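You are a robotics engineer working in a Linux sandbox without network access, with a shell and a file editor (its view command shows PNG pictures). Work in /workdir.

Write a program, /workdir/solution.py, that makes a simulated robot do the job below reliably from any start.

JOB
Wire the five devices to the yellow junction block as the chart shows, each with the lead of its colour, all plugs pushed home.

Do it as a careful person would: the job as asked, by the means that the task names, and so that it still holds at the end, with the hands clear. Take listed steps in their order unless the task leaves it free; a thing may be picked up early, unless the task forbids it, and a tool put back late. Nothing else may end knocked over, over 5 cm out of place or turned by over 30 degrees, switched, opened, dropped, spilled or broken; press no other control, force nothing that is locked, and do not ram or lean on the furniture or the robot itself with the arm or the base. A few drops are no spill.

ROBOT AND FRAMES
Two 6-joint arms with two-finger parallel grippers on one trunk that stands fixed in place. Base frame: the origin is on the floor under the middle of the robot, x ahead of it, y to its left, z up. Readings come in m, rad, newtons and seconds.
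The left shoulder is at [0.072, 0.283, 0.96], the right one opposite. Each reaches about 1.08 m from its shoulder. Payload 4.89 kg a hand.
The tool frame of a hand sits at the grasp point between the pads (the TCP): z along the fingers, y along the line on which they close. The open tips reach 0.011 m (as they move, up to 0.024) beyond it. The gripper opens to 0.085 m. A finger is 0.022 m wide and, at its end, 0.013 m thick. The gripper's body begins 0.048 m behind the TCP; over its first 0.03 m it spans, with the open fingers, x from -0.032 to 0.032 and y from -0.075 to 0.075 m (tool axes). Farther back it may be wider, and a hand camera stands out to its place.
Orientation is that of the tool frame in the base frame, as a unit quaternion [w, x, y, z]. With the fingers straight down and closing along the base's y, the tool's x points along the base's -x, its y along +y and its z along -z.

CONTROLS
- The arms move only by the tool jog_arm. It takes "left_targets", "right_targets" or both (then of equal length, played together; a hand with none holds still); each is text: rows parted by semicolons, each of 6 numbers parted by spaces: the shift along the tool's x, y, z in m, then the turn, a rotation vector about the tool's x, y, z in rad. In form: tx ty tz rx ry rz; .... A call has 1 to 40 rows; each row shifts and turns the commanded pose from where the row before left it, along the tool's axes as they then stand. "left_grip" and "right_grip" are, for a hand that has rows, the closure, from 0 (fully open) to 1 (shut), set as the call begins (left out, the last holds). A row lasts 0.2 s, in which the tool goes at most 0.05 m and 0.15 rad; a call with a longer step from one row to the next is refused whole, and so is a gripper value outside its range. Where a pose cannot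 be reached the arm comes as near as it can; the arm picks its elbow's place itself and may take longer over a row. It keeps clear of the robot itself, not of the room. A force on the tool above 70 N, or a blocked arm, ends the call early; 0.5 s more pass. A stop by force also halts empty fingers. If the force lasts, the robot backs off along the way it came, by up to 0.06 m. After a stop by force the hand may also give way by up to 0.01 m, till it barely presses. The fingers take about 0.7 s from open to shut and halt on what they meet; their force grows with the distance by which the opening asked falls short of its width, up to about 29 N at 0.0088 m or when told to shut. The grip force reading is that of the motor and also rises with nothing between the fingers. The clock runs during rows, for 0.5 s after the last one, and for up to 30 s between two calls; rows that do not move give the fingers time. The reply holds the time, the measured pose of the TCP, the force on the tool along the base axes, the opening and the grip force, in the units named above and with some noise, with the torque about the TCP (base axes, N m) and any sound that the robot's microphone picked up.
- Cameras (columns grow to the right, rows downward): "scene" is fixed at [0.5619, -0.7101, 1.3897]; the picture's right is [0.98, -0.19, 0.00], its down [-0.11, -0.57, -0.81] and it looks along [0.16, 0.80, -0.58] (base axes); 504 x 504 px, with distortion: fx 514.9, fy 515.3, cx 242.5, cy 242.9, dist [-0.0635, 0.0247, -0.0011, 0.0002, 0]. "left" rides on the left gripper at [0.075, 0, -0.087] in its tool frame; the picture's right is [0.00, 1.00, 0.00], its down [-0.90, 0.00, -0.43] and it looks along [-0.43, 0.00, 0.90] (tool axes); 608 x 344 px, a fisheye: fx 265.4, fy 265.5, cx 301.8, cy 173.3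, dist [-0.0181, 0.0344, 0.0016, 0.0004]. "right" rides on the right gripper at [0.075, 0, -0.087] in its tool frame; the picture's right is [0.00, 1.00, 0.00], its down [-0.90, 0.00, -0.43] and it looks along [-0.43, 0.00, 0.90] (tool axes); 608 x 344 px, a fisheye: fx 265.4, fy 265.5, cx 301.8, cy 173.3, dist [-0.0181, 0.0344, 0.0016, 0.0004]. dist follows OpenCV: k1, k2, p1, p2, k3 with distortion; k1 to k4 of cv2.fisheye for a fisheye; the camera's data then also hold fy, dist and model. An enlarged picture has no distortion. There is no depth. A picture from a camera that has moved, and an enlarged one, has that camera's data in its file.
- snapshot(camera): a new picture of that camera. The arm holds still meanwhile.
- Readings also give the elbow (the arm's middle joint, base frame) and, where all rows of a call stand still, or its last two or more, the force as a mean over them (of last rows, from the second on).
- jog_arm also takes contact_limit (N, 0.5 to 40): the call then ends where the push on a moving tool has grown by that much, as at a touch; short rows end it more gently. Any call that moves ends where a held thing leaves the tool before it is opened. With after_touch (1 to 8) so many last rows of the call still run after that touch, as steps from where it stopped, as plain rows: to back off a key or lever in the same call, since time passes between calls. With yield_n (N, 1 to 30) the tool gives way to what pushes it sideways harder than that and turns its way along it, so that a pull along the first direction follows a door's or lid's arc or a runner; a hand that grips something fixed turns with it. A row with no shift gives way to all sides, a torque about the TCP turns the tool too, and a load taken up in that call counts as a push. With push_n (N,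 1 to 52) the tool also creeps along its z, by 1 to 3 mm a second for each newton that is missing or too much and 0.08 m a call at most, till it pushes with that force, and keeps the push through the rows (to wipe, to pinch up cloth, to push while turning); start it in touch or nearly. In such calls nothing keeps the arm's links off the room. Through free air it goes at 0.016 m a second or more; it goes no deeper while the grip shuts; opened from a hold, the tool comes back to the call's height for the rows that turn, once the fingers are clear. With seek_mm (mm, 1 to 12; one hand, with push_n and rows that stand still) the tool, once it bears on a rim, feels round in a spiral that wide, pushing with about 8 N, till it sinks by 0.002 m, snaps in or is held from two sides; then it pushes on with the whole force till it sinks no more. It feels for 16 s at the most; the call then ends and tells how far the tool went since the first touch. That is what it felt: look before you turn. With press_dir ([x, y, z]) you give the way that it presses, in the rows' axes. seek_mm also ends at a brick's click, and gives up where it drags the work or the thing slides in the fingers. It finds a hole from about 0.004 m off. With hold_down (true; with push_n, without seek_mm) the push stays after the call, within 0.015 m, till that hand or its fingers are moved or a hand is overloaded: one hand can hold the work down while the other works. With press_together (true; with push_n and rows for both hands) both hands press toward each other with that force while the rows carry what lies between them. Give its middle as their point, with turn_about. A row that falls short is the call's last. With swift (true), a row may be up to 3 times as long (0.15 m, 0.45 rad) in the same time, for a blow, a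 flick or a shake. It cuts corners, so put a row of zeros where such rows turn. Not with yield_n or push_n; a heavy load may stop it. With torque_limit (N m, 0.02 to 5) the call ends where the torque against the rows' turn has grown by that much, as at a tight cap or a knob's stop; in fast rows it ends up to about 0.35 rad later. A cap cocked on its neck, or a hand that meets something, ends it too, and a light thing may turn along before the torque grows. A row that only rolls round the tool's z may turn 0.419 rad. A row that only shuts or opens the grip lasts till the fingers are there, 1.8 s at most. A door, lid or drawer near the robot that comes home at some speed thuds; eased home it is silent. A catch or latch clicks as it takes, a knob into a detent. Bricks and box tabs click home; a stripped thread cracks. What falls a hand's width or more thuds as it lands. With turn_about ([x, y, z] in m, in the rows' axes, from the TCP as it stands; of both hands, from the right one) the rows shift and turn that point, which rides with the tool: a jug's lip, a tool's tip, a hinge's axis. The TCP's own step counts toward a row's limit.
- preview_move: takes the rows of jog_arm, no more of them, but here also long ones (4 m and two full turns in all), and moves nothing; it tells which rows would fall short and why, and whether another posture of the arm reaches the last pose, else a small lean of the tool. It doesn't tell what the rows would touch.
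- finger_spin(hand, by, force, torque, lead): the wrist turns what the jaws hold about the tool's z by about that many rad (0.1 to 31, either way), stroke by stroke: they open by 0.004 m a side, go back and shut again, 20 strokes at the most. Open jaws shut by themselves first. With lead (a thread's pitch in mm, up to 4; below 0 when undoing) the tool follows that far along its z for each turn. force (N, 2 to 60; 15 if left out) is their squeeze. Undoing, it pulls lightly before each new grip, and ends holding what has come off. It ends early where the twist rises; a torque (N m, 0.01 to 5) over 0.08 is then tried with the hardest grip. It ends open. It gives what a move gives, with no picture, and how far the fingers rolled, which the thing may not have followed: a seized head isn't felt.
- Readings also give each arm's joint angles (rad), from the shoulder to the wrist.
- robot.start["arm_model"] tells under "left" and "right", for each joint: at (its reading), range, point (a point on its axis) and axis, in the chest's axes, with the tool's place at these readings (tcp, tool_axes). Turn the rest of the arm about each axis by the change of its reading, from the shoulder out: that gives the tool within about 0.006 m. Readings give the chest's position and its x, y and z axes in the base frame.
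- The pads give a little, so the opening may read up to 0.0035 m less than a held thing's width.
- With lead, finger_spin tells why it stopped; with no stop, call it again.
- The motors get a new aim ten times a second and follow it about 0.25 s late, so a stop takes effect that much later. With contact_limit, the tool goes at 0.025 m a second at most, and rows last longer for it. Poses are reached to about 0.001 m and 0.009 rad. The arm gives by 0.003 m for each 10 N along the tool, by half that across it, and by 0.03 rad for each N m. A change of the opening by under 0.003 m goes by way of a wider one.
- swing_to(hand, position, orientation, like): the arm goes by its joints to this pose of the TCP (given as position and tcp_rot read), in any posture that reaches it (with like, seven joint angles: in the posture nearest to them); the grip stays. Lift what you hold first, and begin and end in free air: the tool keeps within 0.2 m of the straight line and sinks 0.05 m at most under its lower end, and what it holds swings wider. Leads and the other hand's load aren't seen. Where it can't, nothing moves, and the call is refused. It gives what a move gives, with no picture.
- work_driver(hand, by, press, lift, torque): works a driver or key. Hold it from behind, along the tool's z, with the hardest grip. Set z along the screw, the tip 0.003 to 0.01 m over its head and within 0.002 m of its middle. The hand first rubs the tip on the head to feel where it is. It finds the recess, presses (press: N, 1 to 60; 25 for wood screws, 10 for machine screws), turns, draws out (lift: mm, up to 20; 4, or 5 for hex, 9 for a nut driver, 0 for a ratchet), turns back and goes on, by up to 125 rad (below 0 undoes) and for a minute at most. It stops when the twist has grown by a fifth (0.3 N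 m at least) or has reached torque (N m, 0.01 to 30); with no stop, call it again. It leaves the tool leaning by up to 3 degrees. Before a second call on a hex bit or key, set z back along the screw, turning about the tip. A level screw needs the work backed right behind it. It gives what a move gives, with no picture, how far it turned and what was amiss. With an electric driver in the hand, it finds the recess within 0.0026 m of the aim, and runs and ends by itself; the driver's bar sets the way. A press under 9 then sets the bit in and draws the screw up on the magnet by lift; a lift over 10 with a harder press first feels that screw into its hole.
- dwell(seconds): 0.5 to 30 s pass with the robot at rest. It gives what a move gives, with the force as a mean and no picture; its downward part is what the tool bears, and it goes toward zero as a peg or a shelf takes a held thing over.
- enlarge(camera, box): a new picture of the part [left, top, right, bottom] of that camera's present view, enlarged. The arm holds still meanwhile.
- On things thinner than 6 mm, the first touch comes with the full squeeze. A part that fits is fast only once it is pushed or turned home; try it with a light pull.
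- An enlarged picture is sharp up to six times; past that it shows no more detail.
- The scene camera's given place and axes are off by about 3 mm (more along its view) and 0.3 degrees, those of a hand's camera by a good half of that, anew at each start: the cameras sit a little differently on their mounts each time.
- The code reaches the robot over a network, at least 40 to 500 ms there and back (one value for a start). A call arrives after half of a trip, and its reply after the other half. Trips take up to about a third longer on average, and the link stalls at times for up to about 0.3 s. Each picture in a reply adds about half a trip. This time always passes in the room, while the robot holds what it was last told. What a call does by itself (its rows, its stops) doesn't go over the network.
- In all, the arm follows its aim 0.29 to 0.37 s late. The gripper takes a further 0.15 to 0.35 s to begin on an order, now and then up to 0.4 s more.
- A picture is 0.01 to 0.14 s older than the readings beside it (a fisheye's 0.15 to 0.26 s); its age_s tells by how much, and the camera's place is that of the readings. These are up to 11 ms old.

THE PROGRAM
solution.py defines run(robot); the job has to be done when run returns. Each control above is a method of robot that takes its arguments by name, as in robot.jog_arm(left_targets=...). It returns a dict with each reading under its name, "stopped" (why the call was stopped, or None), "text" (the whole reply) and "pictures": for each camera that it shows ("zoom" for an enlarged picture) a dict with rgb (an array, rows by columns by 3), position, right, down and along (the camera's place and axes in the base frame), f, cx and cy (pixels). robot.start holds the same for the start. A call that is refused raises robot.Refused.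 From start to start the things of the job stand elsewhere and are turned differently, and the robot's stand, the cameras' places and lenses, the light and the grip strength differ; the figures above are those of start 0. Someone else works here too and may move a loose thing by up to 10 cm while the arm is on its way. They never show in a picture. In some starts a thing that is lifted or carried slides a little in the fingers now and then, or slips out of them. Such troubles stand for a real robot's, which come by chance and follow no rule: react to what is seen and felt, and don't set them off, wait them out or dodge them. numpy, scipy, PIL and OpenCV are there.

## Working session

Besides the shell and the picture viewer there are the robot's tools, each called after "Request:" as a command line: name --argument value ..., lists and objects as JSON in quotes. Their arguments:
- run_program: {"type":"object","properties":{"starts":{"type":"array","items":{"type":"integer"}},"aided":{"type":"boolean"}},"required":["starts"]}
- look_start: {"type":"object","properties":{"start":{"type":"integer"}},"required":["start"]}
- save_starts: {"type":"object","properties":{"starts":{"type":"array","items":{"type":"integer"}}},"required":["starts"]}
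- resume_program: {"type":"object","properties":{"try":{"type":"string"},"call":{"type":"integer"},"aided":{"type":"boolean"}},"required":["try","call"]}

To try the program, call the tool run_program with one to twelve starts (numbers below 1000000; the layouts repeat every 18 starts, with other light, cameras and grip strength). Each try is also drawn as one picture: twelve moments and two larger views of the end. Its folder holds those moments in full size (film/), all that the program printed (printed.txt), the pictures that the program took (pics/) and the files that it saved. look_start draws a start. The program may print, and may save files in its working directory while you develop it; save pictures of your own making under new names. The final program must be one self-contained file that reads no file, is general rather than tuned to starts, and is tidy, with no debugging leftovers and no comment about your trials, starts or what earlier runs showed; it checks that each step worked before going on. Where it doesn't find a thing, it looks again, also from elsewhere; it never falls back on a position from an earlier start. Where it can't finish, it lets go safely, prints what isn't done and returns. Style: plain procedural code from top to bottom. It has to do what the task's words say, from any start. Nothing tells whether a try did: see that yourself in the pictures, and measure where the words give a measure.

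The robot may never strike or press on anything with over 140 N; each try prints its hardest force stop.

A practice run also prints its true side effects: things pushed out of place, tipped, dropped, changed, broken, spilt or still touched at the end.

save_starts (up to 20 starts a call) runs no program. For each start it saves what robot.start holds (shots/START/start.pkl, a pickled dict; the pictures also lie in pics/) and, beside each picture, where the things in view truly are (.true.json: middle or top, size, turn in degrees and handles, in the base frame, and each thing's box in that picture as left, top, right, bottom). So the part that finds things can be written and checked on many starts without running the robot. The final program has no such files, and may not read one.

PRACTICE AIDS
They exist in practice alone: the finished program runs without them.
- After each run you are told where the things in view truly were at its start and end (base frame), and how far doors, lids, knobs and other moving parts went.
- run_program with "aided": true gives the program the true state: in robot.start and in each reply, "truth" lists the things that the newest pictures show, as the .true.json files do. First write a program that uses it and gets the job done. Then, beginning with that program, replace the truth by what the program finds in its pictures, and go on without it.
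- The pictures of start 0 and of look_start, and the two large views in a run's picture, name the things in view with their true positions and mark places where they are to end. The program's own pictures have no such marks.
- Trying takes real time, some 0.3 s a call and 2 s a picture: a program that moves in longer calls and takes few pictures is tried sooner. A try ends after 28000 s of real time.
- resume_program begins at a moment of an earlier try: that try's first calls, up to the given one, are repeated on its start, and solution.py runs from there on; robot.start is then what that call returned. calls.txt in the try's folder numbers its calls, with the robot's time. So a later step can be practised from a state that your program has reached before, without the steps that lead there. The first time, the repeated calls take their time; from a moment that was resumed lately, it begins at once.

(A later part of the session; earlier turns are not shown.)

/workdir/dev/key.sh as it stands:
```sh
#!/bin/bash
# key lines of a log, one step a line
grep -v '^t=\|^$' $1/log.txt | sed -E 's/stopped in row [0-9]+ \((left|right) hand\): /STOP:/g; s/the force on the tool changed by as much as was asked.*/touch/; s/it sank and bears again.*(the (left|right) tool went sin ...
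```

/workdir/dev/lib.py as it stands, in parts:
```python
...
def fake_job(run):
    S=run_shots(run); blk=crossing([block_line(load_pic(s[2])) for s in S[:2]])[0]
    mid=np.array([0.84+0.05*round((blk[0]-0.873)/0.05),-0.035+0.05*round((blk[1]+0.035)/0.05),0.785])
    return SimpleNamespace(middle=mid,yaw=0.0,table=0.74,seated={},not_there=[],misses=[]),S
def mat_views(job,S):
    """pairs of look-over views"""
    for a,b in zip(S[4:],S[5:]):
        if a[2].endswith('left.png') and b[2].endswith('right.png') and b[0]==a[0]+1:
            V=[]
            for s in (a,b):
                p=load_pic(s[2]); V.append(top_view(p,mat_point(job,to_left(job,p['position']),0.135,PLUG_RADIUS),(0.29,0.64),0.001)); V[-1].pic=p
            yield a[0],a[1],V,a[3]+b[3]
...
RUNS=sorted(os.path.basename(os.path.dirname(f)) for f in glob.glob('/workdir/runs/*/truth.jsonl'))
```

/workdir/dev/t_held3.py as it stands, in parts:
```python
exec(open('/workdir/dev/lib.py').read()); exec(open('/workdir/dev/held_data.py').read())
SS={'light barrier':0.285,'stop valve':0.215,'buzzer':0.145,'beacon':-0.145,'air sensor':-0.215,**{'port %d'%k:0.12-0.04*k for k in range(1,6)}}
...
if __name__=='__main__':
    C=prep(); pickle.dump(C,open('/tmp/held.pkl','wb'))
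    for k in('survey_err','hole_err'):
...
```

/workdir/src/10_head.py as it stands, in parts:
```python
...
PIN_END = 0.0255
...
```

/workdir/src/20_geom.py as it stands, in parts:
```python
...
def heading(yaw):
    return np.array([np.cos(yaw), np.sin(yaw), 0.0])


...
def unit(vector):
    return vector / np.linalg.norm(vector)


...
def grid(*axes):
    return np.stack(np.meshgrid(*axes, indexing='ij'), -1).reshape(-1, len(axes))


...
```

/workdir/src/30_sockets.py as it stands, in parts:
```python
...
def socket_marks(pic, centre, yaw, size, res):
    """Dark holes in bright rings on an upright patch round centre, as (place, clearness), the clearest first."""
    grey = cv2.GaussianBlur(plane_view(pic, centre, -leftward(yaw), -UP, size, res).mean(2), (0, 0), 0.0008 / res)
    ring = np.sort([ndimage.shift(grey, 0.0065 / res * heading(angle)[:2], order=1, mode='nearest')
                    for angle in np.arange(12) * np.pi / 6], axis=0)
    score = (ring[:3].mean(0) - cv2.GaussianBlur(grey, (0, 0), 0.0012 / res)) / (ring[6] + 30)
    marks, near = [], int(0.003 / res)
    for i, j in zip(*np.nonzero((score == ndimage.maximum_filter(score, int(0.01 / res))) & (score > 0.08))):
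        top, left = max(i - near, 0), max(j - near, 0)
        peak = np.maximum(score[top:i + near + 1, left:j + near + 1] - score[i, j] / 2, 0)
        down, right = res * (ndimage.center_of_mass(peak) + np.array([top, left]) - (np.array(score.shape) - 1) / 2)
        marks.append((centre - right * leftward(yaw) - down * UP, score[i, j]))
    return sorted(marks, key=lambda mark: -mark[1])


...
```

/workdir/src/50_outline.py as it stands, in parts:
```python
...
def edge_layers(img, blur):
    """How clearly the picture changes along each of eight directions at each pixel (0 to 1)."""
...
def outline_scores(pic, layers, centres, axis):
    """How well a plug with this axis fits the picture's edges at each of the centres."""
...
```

```bash
cd /workdir && cat > dev/t_held4.py <<'E'
exec(open('/workdir/dev/lib.py').read())
C=pickle.load(open('/tmp/held.pkl','rb'))
def fit2(pic, centre, axis, side, ranges, L, cache):
    up = np.cross(axis, side); frame = np.array([axis, side, up])
    millimetre = 0.001 * pic['f'] / np.linalg.norm(centre - pic['position'])
    sight=frame@unit(centre-pic['position'])
    lam,lp,quad=L
    def fits_round(layers, middle, shifts, pitches, keep=False):
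        offsets = middle[:3] + grid(*shifts); fits = []
        for pitch in middle[3] + pitches:
            if keep and pitch in cache: s=cache[pitch]
            else:
                s = outline_scores(pic, layers, centre + offsets @ frame, np.cos(pitch) * axis + np.sin(pitch) * up)
                if keep: cache[pitch]=s
            d=np.abs(offsets@sight)*1000
            scores=s-(lam*d*d/4 if quad else lam*d)
            fits.append((scores.max() - lp * abs(pitch), np.r_[offsets[np.argmax(scores)], pitch]))
        return sorted(fits, key=lambda fit: -fit[0])
    spans = [np.arange(-round(limit / step), round(limit / step) + 1) * step for limit, step in zip(ranges, (0.0008,) * 3 + (0.05,))]
    if 'r' not in cache: cache['r']=edge_layers(pic['rgb'], 0.45 * millimetre); cache['s']=edge_layers(pic['rgb'], 0.2 * millimetre)
    rough = fits_round(cache['r'], np.zeros(4), spans[:3], spans[3],True)
    sharp, steps = cache['s'], np.arange(-4, 5) * 0.0003
    score, best = max((fits_round(sharp, fit, (steps, steps[2:7], steps), np.arange(-2, 3) * 0.0125)[0] for _, fit in rough[:6]), key=lambda fit: fit[0])
    return centre + best[:3] @ frame, np.cos(best[3]) * axis + np.sin(best[3]) * up, score
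Ls=[(0,.15,0),(.005,.15,0),(.01,.15,0),(.02,.15,0),(.04,.15,0),(.01,.15,1),(.02,.15,1),(.01,.4,1)]
R={L:[] for L in Ls}
for c in C:
    if (c.run,c.n) in(('012_start45',71),('012_start45',77),('012_start51',274)): continue
    cache={}
    for L in Ls:
        cen,ax,sc=fit2(c.pic,c.prior-[0.0012,0,0],heading(0),c.side,(0.009,0.004,0.008,0.35),L,cache)
        tp=np.radians(c.tilt-90); tip=cen+PIN_END*ax-(c.true+PIN_END*np.array([np.cos(tp),0,np.sin(tp)]))-c.hole_err
        R[L].append([*tip*1000,np.degrees(np.arcsin(ax[2])-tp),sc,*(cen-c.true)*1000])
for L in Ls:
    a=np.array(R[L]); print(L,'tip mean',a[:,:4].mean(0),'std',a[:,:4].std(0),'miss',np.sort(np.hypot(a[:,1],a[:,2]))[[57,102,108,112,113]],'score',np.sort(a[:,4])[[0,1,2,57]])
pickle.dump(R,open('/tmp/R.pkl','wb'))
E
time python3 dev/t_held4.py
```

```text
(0, 0.15, 0) tip mean [0.974 0.188 0.013 0.965] std [2.231 0.858 1.49  2.361] miss [1.13  2.408 4.144 5.021 5.368] score [0.338 0.41  0.425 0.526]
(0.005, 0.15, 0) tip mean [0.441 0.195 0.283 0.462] std [1.836 0.863 1.181 1.784] miss [1.095 2.311 2.698 4.144 4.896] score [0.334 0.388 0.399 0.518]
(0.01, 0.15, 0) tip mean [0.323 0.196 0.329 0.336] std [1.926 0.86  1.234 1.707] miss [1.183 2.328 2.732 4.24  4.896] score [0.333 0.374 0.381 0.514]
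(0.02, 0.15, 0) tip mean [0.145 0.201 0.429 0.254] std [2.15  0.861 1.284 1.704] miss [1.274 2.437 2.982 3.686 4.896] score [0.333 0.349 0.376 0.511]
(0.04, 0.15, 0) tip mean [0.095 0.198 0.456 0.217] std [2.249 0.858 1.328 1.737] miss [1.187 2.74  2.946 3.55  4.993] score [0.325 0.345 0.375 0.505]
(0.01, 0.15, 1) tip mean [0.378 0.196 0.303 0.38 ] std [1.934 0.86  1.248 1.698] miss [1.183 2.408 2.708 4.144 5.174] score [0.335 0.375 0.389 0.52 ]
(0.02, 0.15, 1) tip mean [0.232 0.194 0.366 0.273] std [2.026 0.859 1.253 1.701] miss [1.16  2.458 2.982 3.686 4.896] score [0.334 0.368 0.385 0.518]
(0.01, 0.4, 1) tip mean [0.281 0.197 0.333 0.286] std [1.913 0.86  1.257 1.694] miss [1.238 2.453 2.847 4.144 4.896] score [0.29  0.348 0.389 0.515]
real	2m15.379s
user	2m12.841s
sys	0m3.096s
```

```bash
cd /workdir && python3 - <<'E'
exec(open('/workdir/dev/lib.py').read())
C=pickle.load(open('/tmp/held.pkl','rb'))
for c in C:
    if not c.hole_seen:
        s=c.hole_true+c.survey_err
        m=socket_marks(c.pic,s,0,(0.03,0.03),0.0003)
        print(c.run,c.n,c.name,[(np.round((p-s)[1:]*1000,1).tolist(),round(float(sc),2)) for p,sc in m if np.linalg.norm(p-s)<0.008])
print(np.sort([np.linalg.norm(c.hole_err-c.survey_err)*1000 for c in C])[-10:])
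E
```

```text
011_start36 220 port 1 [([2.7, -0.0], 0.19)]
012_start37 195 port 5 []
012_start37 224 beacon []
012_start37 417 air sensor []
012_start37 434 port 2 []
012_start38 299 port 1 [([-1.4, -0.2], 0.22)]
012_start38 350 air sensor [([-1.5, -1.4], 0.22)]
012_start39 101 port 5 [([-0.3, 5.4], 0.56)]
012_start39 135 buzzer []
012_start39 150 buzzer [([0.8, -2.8], 0.11)]
012_start39 180 buzzer [([-0.9, -2.3], 0.16)]
012_start39 195 buzzer []
012_start39 210 buzzer []
012_start39 225 buzzer [([-1.1, -2.1], 0.17)]
012_start39 259 port 1 [([-1.4, 3.1], 0.23)]
012_start39 276 stop valve []
012_start39 310 air sensor [([0.3, 5.1], 0.49)]
012_start39 327 port 2 []
012_start49 327 port 1 [([1.5, 1.1], 0.1)]
[2.718 2.834 2.836 3.023 3.241 3.333 3.347 3.991 4.131 4.969]
```

```bash
cd /workdir && python3 - <<'E'
exec(open('/workdir/dev/lib.py').read())
src=open('/workdir/src/30_sockets.py').read()
C=pickle.load(open('/tmp/held.pkl','rb')); R=pickle.load(open('/tmp/R.pkl','rb'))[(.005,.15,0)]
C=[c for c in C if (c.run,c.n) not in(('012_start45',71),('012_start45',77),('012_start51',274))]
for hid in (0,2,3,4):
    exec(src.replace('ring[:3]','ring[%d:%d]'%(hid,hid+3)))
    out=[];sc=[]
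    for c,r in zip(C,R):
        s=c.hole_true+c.survey_err
        m=[(p,x) for p,x in socket_marks(c.pic,s,0,(0.03,0.03),0.0003) if np.linalg.norm(p-s)<0.007]
        sc.append(m[0][1] if m else 0)
        h=m[0][0] if m and m[0][1]>0.2 else s
        out.append(np.array(r[:3])+(c.hole_err-(h-c.hole_true))*1000)
    a=np.array(out); print(hid,a.mean(0),a.std(0),np.sort(np.hypot(a[:,1],a[:,2]))[[57,102,108,112,113]],np.sort(sc)[:12])
E
```

```text
0 [0.441 0.233 0.178] [1.836 0.895 1.082] [1.105 2.165 2.485 3.141 4.896] [0.    0.    0.    0.    0.    0.    0.    0.    0.    0.097 0.11  0.161]
2 [0.441 0.179 0.31 ] [1.836 0.705 1.221] [1.011 2.181 3.216 3.424 5.454] [0.2   0.203 0.204 0.228 0.236 0.263 0.28  0.285 0.288 0.298 0.32  0.385]
3 [0.441 0.149 0.297] [1.836 0.55  1.219] [0.931 2.116 3.048 3.262 5.321] [0.225 0.323 0.42  0.429 0.432 0.455 0.463 0.466 0.487 0.501 0.505 0.51 ]
4 [0.441 0.103 0.29 ] [1.836 0.438 1.224] [0.895 2.033 2.683 3.218 5.407] [0.245 0.413 0.468 0.489 0.509 0.51  0.513 0.52  0.526 0.531 0.534 0.535]
```

```bash
cd /workdir && python3 - <<'E'
exec(open('/workdir/dev/lib.py').read())
for run in RUNS:
    job,S=fake_job(run); H={}
    for n,t,f,T,last in S:
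        for p in T:
            c=np.array(p['centre'])
            if p['name'].endswith('plug') and abs(c[2]-0.785)<0.003 and job.middle[0]-c[0]<0.025:
                k=p['name'][0]+'%+.3f'%(round((c[1]-job.middle[1])/0.005)*0.005); g=round((job.middle[0]-0.016-c[0])*1000)
                H.setdefault(k,[])
                if not H[k] or H[k][-1][1]!=g: H[k].append((int(t),g))
    print(run,{k:v for k,v in H.items() if any(g for t,g in v)})
E
dev/key.sh runs/012_start39 700 | grep 'join red 0.20'; tail -22 runs/012_start39/log.txt | cut -c1-120 | grep gap
```

```text
011_start36 {}
011_start44 {}
012_start37 {'g+0.215': [(941, 0), (1014, 1)], 'g+0.000': [(1021, 0), (1030, 1)]}
012_start38 {}
012_start39 {'b-0.080': [(241, 1)], 'w-0.040': [(276, 1)], 'r+0.285': [(570, 0), (647, 2)], 'g+0.000': [(704, 1)]}
012_start42 {'r+0.285': [(389, 1)], 'r+0.080': [(444, 1)]}
012_start45 {'b-0.080': [(198, 2), (252, 1)], 'r+0.285': [(411, 1)], 'g+0.215': [(502, 1)]}
012_start49 {'w+0.145': [(482, 0), (658, 1), (680, 2), (786, 3), (867, 4), (1168, 0)]}
012_start50 {'b-0.145': [(175, 1)], 'w+0.145': [(296, 1)]}
012_start51 {'b-0.145': [(362, 0), (798, 1)]}
>>> join red 0.20 port 1|look red 0.199/0.055/-5 s0.92 err -0.7 -1.4 1.0 yaw -0 tilt 90|last 0.198/0.053/-4 s0.86 err 0.9 -2.5 1.0 yaw 1 tilt 90|height 4.5 miss 0.4|held slide [-2.7 -1.6 1.6] pitch 0.8 err [-2.4 -1.3 1.5] tilt 90 score 0.53|marks [([-1.4, 3.1], 0.23), ([9.9, -9.4], 0.18)]| #261 614.9 r [ 0.8152 -0.0544 0.8069] F [-1.6, 0.7, -0.8] w 0.013 seek_mm STOP:went[0.0096, 0.0016, 0.0057] heard: snap STOP:sank|gap -6.4 score 0.53|
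gap -4.0 score 0.51
gap 1.4 score 0.46
gap 1.6 score 0.42
gap 3.6 score 0.50
gap -4.9 score 0.49
gap -2.1 score 0.49
gap -3.9 score 0.47
gap -1.8 score 0.51
gap -0.6 score 0.36
gap -2.6 score 0.49
gap -3.8 score 0.45
```

```bash
cd /workdir && grep -l -i 'pop' runs/*/printed.txt runs/*/log.txt; for r in 005_start0 006_start0 009_start8 010_start0; do echo == $r; grep -i -B6 -A6 'pop' runs/$r/printed.txt | cut -c1-220 | head -50; done
```

```text
runs/008_start0/printed.txt
runs/008_start8/printed.txt
runs/009_start8/log.txt
== 005_start0
== 006_start0
== 009_start8
== 010_start0
```

```bash
cd /workdir && grep -i -B22 -A3 'pop' runs/008_start0/printed.txt | cut -c1-230 | head -60; grep -i -B8 -A2 'pop' runs/009_start8/log.txt | cut -c1-230 | head -30
```

```text
up t=114.9 pos [ 0.8025 -0.0751  0.8652] err [-0.6 -0.3  0.4] rerr [0. 0. 0.] F [-0.26, 0.08, 0.43] M [0.01, 0.01, -0.02] w 0.0271 0.1  
red [([0.721, 0.181, 0.746], -82.0, 90), ([0.737, 0.101, 0.746], -82.0, 90)]
above t=120.8 pos [0.7129 0.1785 0.8268] err [-0.1 -1.4  0.2] rerr [ 3.  5. -2.] F [0.51, 0.41, -0.04] M [0.0, 0.01, -0.02] w 0.0298 0.0  
at t=123.5 pos [0.7138 0.1789 0.7655] err [ 0.8 -1.  -1.1] rerr [ 3.  5. -2.] F [0.14, 0.16, -0.01] M [0.01, 0.01, 0.02] w 0.0298 0.2  
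shut t=125.9 pos [0.7135 0.1786 0.7658] err [ 0.5 -1.3 -0.8] rerr [ 3.  5. -2.] F [0.07, -0.42, 1.24] M [-0.05, 0.02, -0.01] w 0.013 28.9  
lift t=128.5 pos [0.712  0.179  0.8363] err [-1.  -0.9 -0.3] rerr [ 3.  5. -2.] F [0.07, -0.23, -0.06] M [0.03, 0.04, 0.0] w 0.013 28.6  
over t=130.9 pos [0.7748 0.2494 0.835 ] err [0.6 0.7 0.9] rerr [-0. -3.  2.] F [0.1, 0.55, -0.29] M [0.02, -0.05, 0.01] w 0.013 28.9  
front t=132.7 pos [0.7932 0.2481 0.8032] err [-1.  -0.6 -0.9] rerr [-0. -3.  4.] F [0.34, 0.1, -0.53] M [0.01, -0.02, -0.01] w 0.013 28.7  
   true [([0.801, 0.249, 0.784], -90.0, 90), ([0.742, 0.101, 0.746], -119.0, 90)] want [0.802 0.25  0.785]
seek t=138.5 pos [0.8178 0.2511 0.8045] err [23.6  2.4  0.4] rerr [-2. 13.  2.] F [-4.59, 0.96, 0.66] M [0.0, 0.03, -0.02] w 0.013 28.9 stopped in row 3 (left hand): it sank and bears again, or is held from two sides; the commande
open t=141.2 pos [0.8178 0.2511 0.8045] err [0. 0. 0.] rerr [ 0. -2.  0.] F [0.16, 0.03, -0.12] M [-0.03, -0.02, 0.01] w 0.0274 0.1  
up t=142.9 pos [0.8007 0.2485 0.8659] err [-2.1 -2.6  1.4] rerr [ 0. -2.  0.] F [-0.26, 0.02, 0.26] M [0.01, 0.0, 0.04] w 0.0274 0.1  
red [([0.743, 0.101, 0.747], -125.0, 90)]
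above t=149.1 pos [0.7345 0.1053 0.8286] err [-1.9 -0.3  1.7] rerr [ 2. -3.  3.] F [0.38, 0.05, -0.15] M [-0.01, -0.03, -0.01] w 0.0304 0.0  
at t=151.7 pos [0.7368 0.1052 0.7672] err [ 0.4 -0.4  0.3] rerr [ 1. -5.  5.] F [1.84, 0.27, 2.14] M [-0.08, -0.02, 0.0] w 0.0302 0.1  
shut t=154.3 pos [0.7362 0.1025 0.7747] err [-0.2 -3.1  7.8] rerr [-7. -6.  0.] F [-3.11, -2.13, 9.71] M [-0.1, 0.08, -0.05] w 0.0116 29.2  
lift t=156.9 pos [0.7341 0.1059 0.8362] err [-2.3  0.3 -0.7] rerr [ 3. -5.  8.] F [2.45, 0.88, -2.64] M [0.05, 0.04, 0.03] w 0.003 28.7  
over t=159.5 pos [0.7742 0.0436 0.8385] err [-1.6  1.3 -4.3] rerr [11.  3.  7.] F [-0.07, 8.1, -5.32] M [0.08, 0.1, 0.11] w 0.003 29.5  
front t=161.3 pos [0.7924 0.0435 0.8144] err [-3.4  1.2  1.6] rerr [7. 3. 5.] F [-2.43, 3.68, 0.08] M [0.09, 0.07, 0.06] w 0.003 29.0  
   true [([0.824, 0.25, 0.785], -90.0, 90), ([0.746, 0.105, 0.747], -125.0, 90)] want [0.802 0.045 0.785]
seek t=168.9 pos [0.8158 0.0555 0.8144] err [20.  13.2  1.6] rerr [-65. -25. -14.] F [-5.97, 4.93, -0.23] M [0.05, 0.14, 0.18] w 0.0027 28.7 stopped in row 3 (left hand): it sank and bears again, or is held from two sides; the com
open t=172.5 pos [0.813  0.0538 0.8137] err [-2.8 -1.7 -0.7] rerr [ 4.  9. 16.] F [-3.74, 0.35, -0.07] M [-0.02, 0.07, 0.11] w 0.0268 0.9  
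up t=174.2 pos [0.8036 0.0544 0.8749] err [ 2.8 -1.1  0.5] rerr [  1.  -4. -10.] F [-0.61, 0.0, 0.03] M [0.0, 0.01, 0.0] w 0.0268 0.0  ['heard: pop']
green [([0.698, 0.318, 0.746], -95.0, 90), ([0.69, 0.228, 0.746], -95.0, 90)]
above t=179.9 pos [0.6851 0.227  0.8246] err [ 3.1 -1.7 -2. ] rerr [ 2. -3. -7.] F [0.47, 0.36, -0.42] M [0.01, -0.02, -0.02] w 0.0298 0.0  
at t=182.6 pos [0.685  0.2278 0.7671] err [ 3.  -0.9  0.5] rerr [ 1. -7. -7.] F [-0.6, 0.19, 2.79] M [-0.04, 0.05, -0.04] w 0.0298 0.0  
--
over t=220.3 pos [0.7775 0.1816 0.833 ] err [ 1.8  0.8 -1. ] rerr [-6.  1.  1.] F [-0.03, -0.54, -0.3] M [0.0, 0.0, 0.03] w 0.0131 28.7  
front t=222.1 pos [0.797  0.1803 0.8037] err [ 1.3 -0.5 -0.3] rerr [-6.  1.  1.] F [0.06, 0.09, -0.51] M [0.02, -0.02, -0.02] w 0.0131 28.5  
   true [([0.803, 0.18, 0.783], -90.0, 90), ([0.824, -0.035, 0.785], -91.0, 91)] want [0.802 0.18  0.785]
seek t=227.8 pos [0.8173 0.1811 0.8033] err [21.6  0.3 -0.7] rerr [ 2. 19. -2.] F [-4.81, -0.79, 0.8] M [-0.05, 0.07, -0.01] w 0.013 29.0 stopped in row 3 (left hand): it sank and bears again, or is held from two sides; the comman
open t=230.4 pos [0.8173 0.1811 0.8033] err [0. 0. 0.] rerr [-0. -2. -0.] F [-0.33, 0.2, -0.16] M [0.01, -0.08, -0.01] w 0.0272 0.0  
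up t=232.2 pos [0.8021 0.1812 0.8639] err [-0.2  0.1  0.6] rerr [-0. -2. -0.] F [-0.36, 0.05, 0.38] M [0.01, 0.01, -0.03] w 0.0272 0.0  
yellow [([0.769, -0.133, 0.746], -102.0, 90), ([0.728, -0.223, 0.746], -100.0, 90)]
above t=239.8 pos [ 0.7596 -0.1282  0.8269] err [-1.5  3.1  0.3] rerr [4. 8. 4.] F [0.5, -0.15, -0.09] M [-0.01, -0.02, 0.01] w 0.0302 0.1  
at t=242.5 pos [ 0.7607 -0.1294  0.7697] err [-0.4  1.9  3.1] rerr [ 6. -1.  4.] F [0.56, 0.01, 5.09] M [0.07, -0.13, -0.03] w 0.0302 0.1  
shut t=244.9 pos [ 0.7609 -0.1286  0.771 ] err [-0.2  2.7  4.4] rerr [ 6. -3.  2.] F [1.34, 0.72, 6.11] M [0.09, -0.11, 0.04] w 0.0128 28.7  
lift t=247.5 pos [ 0.7611 -0.1295  0.8375] err [-0.   1.8  0.9] rerr [8. 3. 4.] F [-0.07, 0.02, -0.42] M [0.01, 0.0, 0.0] w 0.0128 29.2  
over t=250.3 pos [0.7712 0.0087 0.8403] err [-2.   0.9  1. ] rerr [4. 6. 2.] F [0.4, 0.22, -0.2] M [0.0, 0.0, 0.04] w 0.0128 28.3  
front t=252.1 pos [0.7915 0.0084 0.81  ] err [-1.7  0.6  0.7] rerr [4. 6. 0.] F [0.34, -0.06, -0.47] M [-0.03, -0.01, -0.01] w 0.0128 28.6  
   true [([0.799, 0.009, 0.787], -90.0, 89), ([0.779, -0.167, 0.746], -120.0, 90)] want [0.802 0.005 0.785]
seek t=261.6 pos [0.8145 0.0073 0.8104] err [21.3 -0.5  1.1] rerr [-0. 24.  4.] F [-6.55, -0.77, 0.09] M [0.0, -0.01, -0.03] w 0.0128 28.9 stopped in row 3 (right hand): it sank and bears again, or is held from two sides; the comm
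open t=264.3 pos [0.8145 0.0073 0.8104] err [0. 0. 0.] rerr [ 0.  0. -2.] F [0.04, 0.15, -0.12] M [0.02, 0.0, -0.01] w 0.0268 0.0  
up t=266.1 pos [0.8015 0.005  0.8676] err [ 2.  -2.3 -2.8] rerr [ 0.  0. -2.] F [-0.17, 0.18, 0.34] M [0.01, 0.01, -0.01] w 0.0268 0.0  
yellow [([0.779, -0.167, 0.746], -120.0, 90)]
above t=271.8 pos [ 0.7741 -0.1648  0.8252] err [ 2.1 -1.8 -1.4] rerr [-1.  1. -3.] F [0.78, -0.03, -0.4] M [0.01, 0.0, -0.01] w 0.0298 0.0  
at t=274.5 pos [ 0.7763 -0.1663  0.7673] err [ 4.3 -3.3  0.7] rerr [-4. -2. -1.] F [1.19, -1.21, 6.29] M [-0.1, 0.08, 0.04] w 0.0303 0.5  
shut t=281.1 pos [ 0.7759 -0.1667  0.7675] err [ 3.9 -3.7  0.9] rerr [-7. -4. -1.] F [0.35, -2.66, 7.48] M [-0.12, 0.05, 0.06] w 0.0155 28.3  
lift t=283.7 pos [ 0.7747 -0.1647  0.8343] err [ 2.7 -1.7 -2.3] rerr [-0.  5. -0.] F [0.61, 0.39, -6.96] M [0.12, 0.06, 0.03] w 0.0155 28.7  
over t=286.1 pos [ 0.782  -0.2545  0.8362] err [ 2.7 -3.1  0.4] rerr [ 4. -3. -1.] F [-0.05, 0.22, -0.45] M [0.0, -0.02, 0.0] w 0.0154 29.1  ['heard: pop']
front t=287.9 pos [ 0.8028 -0.2533  0.8056] err [ 3.5 -1.9 -0.2] rerr [ 4. -5. -1.] F [-1.27, -0.11, 3.19] M [-0.02, -0.07, -0.03] w 0.0154 28.8  
   true [([0.823, 0.005, 0.786], -89.0, 89), ([0.807, -0.252, 0.784], -91.0, 90)] want [ 0.802 -0.25   0.785]
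seek t=305.8 pos [ 0.8193 -0.2545  0.8128] err [20.  -3.1  7. ] rerr [-12.  60. -14.] F [-7.88, 0.17, 2.08] M [-0.01, 0.12, -0.02] w 0.0034 28.9 stopped in row 3 (right hand): it sank and bears again, or is held from two sides; th
pull t=145.1 pos [0.8156 0.0557 0.8063] err [ 3.2  0.  -0.3] rerr [  2. -10.   4.] F [9.07, 1.17, 0.28] M [0.02, -0.21, 0.04] w 0.013 38.1  
pull t=146.7 pos [0.8161 0.055  0.8058] err [ 4.3 -0.7 -0.8] rerr [ 2. -8.  4.] F [8.74, 1.79, -0.91] M [0.05, -0.15, 0.05] w 0.013 38.0  
pull t=148.2 pos [0.8158 0.055  0.8058] err [ 4.6 -0.7 -0.8] rerr [ 2. -8.  4.] F [9.08, 1.49, -1.4] M [0.03, -0.16, 0.12] w 0.013 37.8  
pull t=149.7 pos [0.8135 0.0555 0.8061] err [ 2.9 -0.2 -0.5] rerr [  2. -10.   4.] F [9.0, 1.88, -0.5] M [0.01, -0.19, 0.11] w 0.013 37.3  
pull t=151.3 pos [0.8133 0.0555 0.806 ] err [ 3.3 -0.2 -0.6] rerr [  2. -10.   4.] F [9.3, 1.61, -0.24] M [0.03, -0.21, 0.07] w 0.013 37.4  
pull t=152.8 pos [0.8112 0.055  0.8067] err [ 1.8 -0.7  0.1] rerr [  2. -10.   4.] F [9.24, 1.92, -0.44] M [0.04, -0.19, 0.1] w 0.013 38.0  
pull t=154.4 pos [0.8088 0.0546 0.8066] err [ 0.  -1.1  0. ] rerr [-2. -6. -2.] F [4.35, -0.88, 0.2] M [-0.03, -0.05, -0.03] w 0.013 38.2  
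pull t=155.9 pos [0.8087 0.0544 0.8066] err [ 0.5 -1.3  0. ] rerr [-0. -6.  4.] F [2.96, 0.53, 0.34] M [-0.03, -0.09, 0.05] w 0.013 38.0  
pull t=157.5 pos [0.8076 0.0542 0.8066] err [ 0.  -1.5  0. ] rerr [-1. -4.  6.] F [0.03, 1.12, 2.38] M [0.02, -0.08, 0.06] w 0.013 37.4  ['heard: pop']
seek t=165.7 pos [0.8158 0.0555 0.8063] err [ 8.2 -0.2 -0.3] rerr [-36.  18.  -0.] F [-7.55, 1.39, 2.54] M [0.02, -0.08, 0.02] w 0.013 37.9 stopped in row 3 (right hand): it sank and bears again, or is held from two sides; the com
open t=167.8 pos [0.8142 0.0547 0.8071] err [-1.6 -0.8  0.8] rerr [0. 0. 0.] F [0.9, 0.36, 0.16] M [0.0, 0.02, 0.02] w 0.0272 0.0  
```

```bash
cd /workdir && grep -n -B30 'pull t=145.1' runs/009_start8/log.txt | cut -c1-260 | tail -28; grep -n -A14 'pull t=157.5' runs/009_start8/log.txt | cut -c1-260 | tail -8
```

```text
25-yellow [([0.758, -0.2, 0.746], -91.0, 90), ([0.757, -0.29, 0.746], -91.0, 90)]
26-above t=79.8 pos [ 0.7472 -0.1991  0.8247] err [-2.7  0.8 -1.9] rerr [-1.  1. -3.] F [0.4, -0.23, -0.08] M [-0.01, 0.03, 0.02] w 0.0301 0.1  
27-at t=82.5 pos [ 0.7481 -0.2013  0.7657] err [-1.8 -1.4 -0.9] rerr [ 1.  1. -3.] F [-0.32, -0.38, 1.19] M [0.0, 0.01, 0.0] w 0.0301 0.1  
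28-shut t=84.9 pos [ 0.7488 -0.2019  0.7668] err [-1.1 -2.   0.2] rerr [-1.  1. -3.] F [-0.65, -0.58, 3.43] M [-0.03, -0.03, -0.01] w 0.0127 37.6  
29-lift t=87.5 pos [ 0.7474 -0.201   0.8348] err [-2.5 -1.1 -1.8] rerr [ 1.  1. -3.] F [-0.23, 0.1, 0.06] M [-0.02, 0.02, 0.0] w 0.0127 38.2  
30-mid t=89.2 pos [ 0.7594 -0.2012  0.8634] err [-2.  -0.2 -2.4] rerr [ 0. -1. -4.] F [-0.27, 0.16, 0.12] M [0.04, 0.0, 0.01] w 0.0127 37.6  
31-over t=91.5 pos [ 0.7725 -0.204   0.8346] err [-0.3 -1.9 -0.5] rerr [ 0. -1. -4.] F [0.17, 0.18, -0.56] M [-0.01, 0.01, -0.01] w 0.0127 38.1  
32-front t=93.2 pos [ 0.7911 -0.2026  0.8039] err [-1.7 -0.5 -1.2] rerr [ 0. -1. -4.] F [0.45, 0.05, -0.25] M [0.02, -0.01, 0.01] w 0.0127 37.7  
33-  true [([0.801, -0.203, 0.784], -90.0, 90), ([0.759, -0.29, 0.746], -100.0, 90)] want [ 0.802 -0.2    0.785]
34-seek t=99.2 pos [ 0.814  -0.1992  0.8051] err [21.2  2.9  0. ] rerr [-2.  9. -2.] F [-5.05, 0.54, 0.84] M [-0.01, -0.05, -0.02] w 0.0127 37.8 stopped in row 3 (right hand): it sank and bears again, or is held from two sides; the commanded pose is now the me
35-open t=102.0 pos [ 0.814  -0.1992  0.8051] err [0. 0. 0.] rerr [0. 0. 0.] F [-0.04, 0.1, 0.06] M [0.01, 0.0, 0.02] w 0.0269 0.0  
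36-up t=103.8 pos [ 0.7993 -0.1992  0.8632] err [ 0.3  0.  -1.9] rerr [0. 0. 0.] F [-0.24, 0.06, 0.08] M [-0.04, 0.02, 0.0] w 0.0269 0.0  
37-yellow [([0.761, -0.292, 0.747], -105.0, 90)]
38-above t=110.2 pos [ 0.7539 -0.2895  0.827 ] err [0.7 0.4 0.1] rerr [-1.  1. -3.] F [0.24, -0.64, 0.18] M [0.0, -0.04, -0.03] w 0.0295 0.0  
39-at t=112.8 pos [ 0.7513 -0.2912  0.7665] err [-1.9 -1.3 -0.4] rerr [-1.  1. -3.] F [0.13, 0.22, -0.15] M [0.0, -0.04, 0.01] w 0.0295 0.0  
40-shut t=115.2 pos [ 0.7513 -0.2912  0.7666] err [-1.9 -1.3 -0.3] rerr [-1.  1. -3.] F [0.24, -0.12, 0.37] M [-0.02, 0.01, 0.01] w 0.0128 37.9  
41-lift t=117.8 pos [ 0.7542 -0.2906  0.8391] err [ 1.  -0.7  2.2] rerr [-1.  1. -3.] F [-0.23, 0.04, -0.05] M [-0.02, -0.02, -0.01] w 0.0133 37.9  
42-mid t=121.0 pos [ 0.7639 -0.1164  0.8658] err [1.1 2.  0.1] rerr [ 0. -3. -4.] F [0.04, 0.05, -0.01] M [0.02, -0.01, 0.04] w 0.0133 38.4  
43-over t=124.6 pos [0.7723 0.0521 0.8359] err [-0.1 -1.1  1.3] rerr [ 0. -3. -4.] F [0.3, 0.06, -0.17] M [-0.05, -0.01, 0.02] w 0.0133 37.6  
44-front t=126.3 pos [0.793  0.0505 0.8039] err [ 0.6 -2.7 -0.7] rerr [ 0. -3. -4.] F [0.52, 0.05, -0.39] M [-0.04, 0.01, 0.01] w 0.0133 38.1  
45-  true [([0.824, -0.2, 0.785], -90.0, 90), ([0.802, 0.051, 0.784], -90.0, 90)] want [0.802 0.055 0.785]
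46-seek t=134.2 pos [0.816  0.0557 0.8066] err [23.6  2.5  2. ] rerr [ 0. 13. -2.] F [-6.29, 0.51, 0.76] M [0.03, -0.03, 0.03] w 0.013 38.1 stopped in row 3 (right hand): it sank and bears again, or is held from two sides; the commanded pose is now the measure
47-pull t=137.4 pos [0.816  0.0558 0.8066] err [0.6 0.1 0. ] rerr [-0. -2. -0.] F [-0.29, 0.07, -0.18] M [0.0, 0.02, 0.03] w 0.013 37.9  
48-pull t=138.9 pos [0.8159 0.0557 0.8065] err [ 1.1  0.  -0.1] rerr [-0. -6. -0.] F [2.76, 1.04, 1.32] M [-0.02, -0.06, 0.04] w 0.013 37.5  
49-pull t=140.5 pos [0.8159 0.0557 0.8065] err [ 1.7  0.  -0.1] rerr [-0. -6. -0.] F [2.46, 0.8, 1.12] M [0.03, -0.1, 0.07] w 0.013 38.2  
50-pull t=142.0 pos [0.8158 0.0558 0.8064] err [ 2.2  0.1 -0.2] rerr [-0. -8.  2.] F [5.65, 0.38, 0.46] M [0.03, -0.12, 0.01] w 0.013 38.3  
51-pull t=143.6 pos [0.8156 0.0557 0.8063] err [ 2.6  0.  -0.3] rerr [  2. -10.   4.] F [8.35, 1.05, 0.47] M [-0.01, -0.21, 0.06] w 0.013 37.9  
52:pull t=145.1 pos [0.8156 0.0557 0.8063] err [ 3.2  0.  -0.3] rerr [  2. -10.   4.] F [9.07, 1.17, 0.28] M [0.02, -0.21, 0.04] w 0.013 38.1  
60:pull t=157.5 pos [0.8076 0.0542 0.8066] err [ 0.  -1.5  0. ] rerr [-1. -4.  6.] F [0.03, 1.12, 2.38] M [0.02, -0.08, 0.06] w 0.013 37.4  ['heard: pop']
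61-seek t=165.7 pos [0.8158 0.0555 0.8063] err [ 8.2 -0.2 -0.3] rerr [-36.  18.  -0.] F [-7.55, 1.39, 2.54] M [0.02, -0.08, 0.02] w 0.013 37.9 stopped in row 3 (right hand): it sank and bears again, or is held from two sides; the commanded pose is now the meas
62-open t=167.8 pos [0.8142 0.0547 0.8071] err [-1.6 -0.8  0.8] rerr [0. 0. 0.] F [0.9, 0.36, 0.16] M [0.0, 0.02, 0.02] w 0.0272 0.0  
63-up t=169.6 pos [0.7989 0.0551 0.8657] err [-1.9 -0.4 -0.6] rerr [0. 0. 0.] F [-0.29, 0.0, 0.1] M [-0.03, 0.02, -0.03] w 0.0272 0.1  
```

```bash
cd /workdir && awk '/join blue -0.07 port 5/,/relay/' runs/012_start45/log.txt | sed -E 's/the commanded pose[^[]*tool went/ went/; s/stopped in row/S/g' | cut -c1-330 | tail -18; grep -h seek_mm runs/012_start45/log.txt | head -1 | cut -c1-600; grep -h ' w 0.01' runs/012_*/log.txt | grep -c seek_mm; python3 - <<'E'
import json,glob
for f in sorted(glob.glob('/workdir/runs/012_*/log.txt')):
    print(f[-15:-8], [l.split(' F ')[1].split(' w ')[0] for l in open(f) if 'seek_mm' in l][:4])
E
```

```text
  #67 165.2 r [ 0.8111 -0.1658  0.8087] F [0.2, 0.0, 0.1] w 0.0128 seek_mm S 3 (right hand): it sank and bears again, or is held from two sides;  went since the first touch: [0.0045, 0.0003, -0.0002] S 3 (right hand): it sank and bears again, or is held from two sides; the commanded pose is now the measured one
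gap -0.8 score 0.48
  #69 167.3 r [ 0.792  -0.1646  0.8088] F [-0.6, 0.2, -0.7] w 0.0128  
  #70 168.6 r [ 0.7833 -0.1639  0.8081] F [-0.2, 0.9, -0.2] w 0.0128 contact_limit  
held slide [-0.7 -0.5  0.2] pitch 1.0 err [ 1.3  0.3 -6.8] tilt 83 score 0.46
marks [([0.6, -0.7], 0.57)]
  #72 171.0 r [ 0.7949 -0.1646  0.8073] F [-0.4, 0.0, 0.0] w 0.0128 contact_limit  
  #73 179.6 r [ 0.8109 -0.1651  0.8079] F [-2.1, -0.1, -0.2] w 0.0128 seek_mm S 3 (right hand): it sank and bears again, or is held from two sides;  went since the first touch: [0.006, -0.0014, 0.0012] S 3 (right hand): it sank and bears again, or is held from two sides; the commanded pose is now the measured one
gap -1.5 score 0.48
  #75 181.8 r [ 0.7916 -0.1658  0.8086] F [-0.5, 0.4, -0.3] w 0.0128  
  #76 183.0 r [ 0.7856 -0.1657  0.8105] F [0.5, 0.9, 0.0] w 0.0128 contact_limit  
held slide [0.2 1.3 1.4] pitch -1.3 err [ 1.3 -0.2 -4.1] tilt 83 score 0.45
marks [([0.5, 0.8], 0.55)]
  #78 185.2 r [ 0.7961 -0.1657  0.8093] F [0.6, 0.3, -0.8] w 0.0128 contact_limit  
  #79 198.6 r [ 0.8137 -0.1651  0.808 ] F [-1.1, -0.4, -0.1] w 0.0128 seek_mm S 3 (right hand): it sank and bears again, or is held from two sides;  went since the first touch: [0.0047, 0.0003, -0.0006] S 3 (right hand): it sank and bears again, or is held from two sides; the commanded pose is now the measured one
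gap 0.2 score 0.49
  #81 200.9 r [ 0.7904 -0.1645  0.8078] F [0.5, -0.1, 0.1] w 0.0128  
>>>   relay 0.0 False True
  #67 165.2 r [ 0.8111 -0.1658  0.8087] F [0.2, 0.0, 0.1] w 0.0128 seek_mm stopped in row 3 (right hand): it sank and bears again, or is held from two sides; the commanded pose is now the measured one the right tool went since the first touch: [0.0045, 0.0003, -0.0002] stopped in row 3 (right hand): it sank and bears again, or is held from two sides; the commanded pose is now the measured one
84
start37 ['[-1.7, 0.5, 0.4]', '[-1.7, -0.4, -0.5]', '[-1.3, 0.1, 0.4]', '[-1.4, -0.5, 0.5]']
start38 ['[-0.1, -0.2, 1.6]', '[-2.3, 0.6, -0.3]', '[-1.3, -1.0, 1.3]', '[-1.2, 0.4, 0.6]']
start39 ['[-1.6, -0.1, 0.2]', '[-0.8, -0.2, 1.1]', '[-1.3, 0.1, 0.0]', '[-0.5, 0.4, 0.4]']
start42 ['[-0.6, -0.1, -0.5]', '[-1.3, 0.7, -1.2]', '[0.1, -0.1, 0.3]', '[-1.8, -0.1, -0.1]']
start45 ['[0.2, 0.0, 0.1]', '[-2.1, -0.1, -0.2]', '[-1.1, -0.4, -0.1]', '[-1.8, -0.7, -0.4]']
start49 ['[-1.5, 0.4, -1.1]', '[-1.4, -0.5, -0.1]', '[-1.6, -0.3, 2.1]', '[-1.4, 0.1, 0.1]']
start50 ['[-1.1, -0.2, 1.0]', '[-2.4, 0.0, 0.4]', '[-1.5, -0.2, 0.8]', '[-2.4, 0.2, 0.8]']
start51 ['[-0.6, 0.2, -0.4]', '[-1.3, -0.6, 1.0]', '[-0.6, 0.2, -0.6]', '[-1.3, -0.3, -0.4]']
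```

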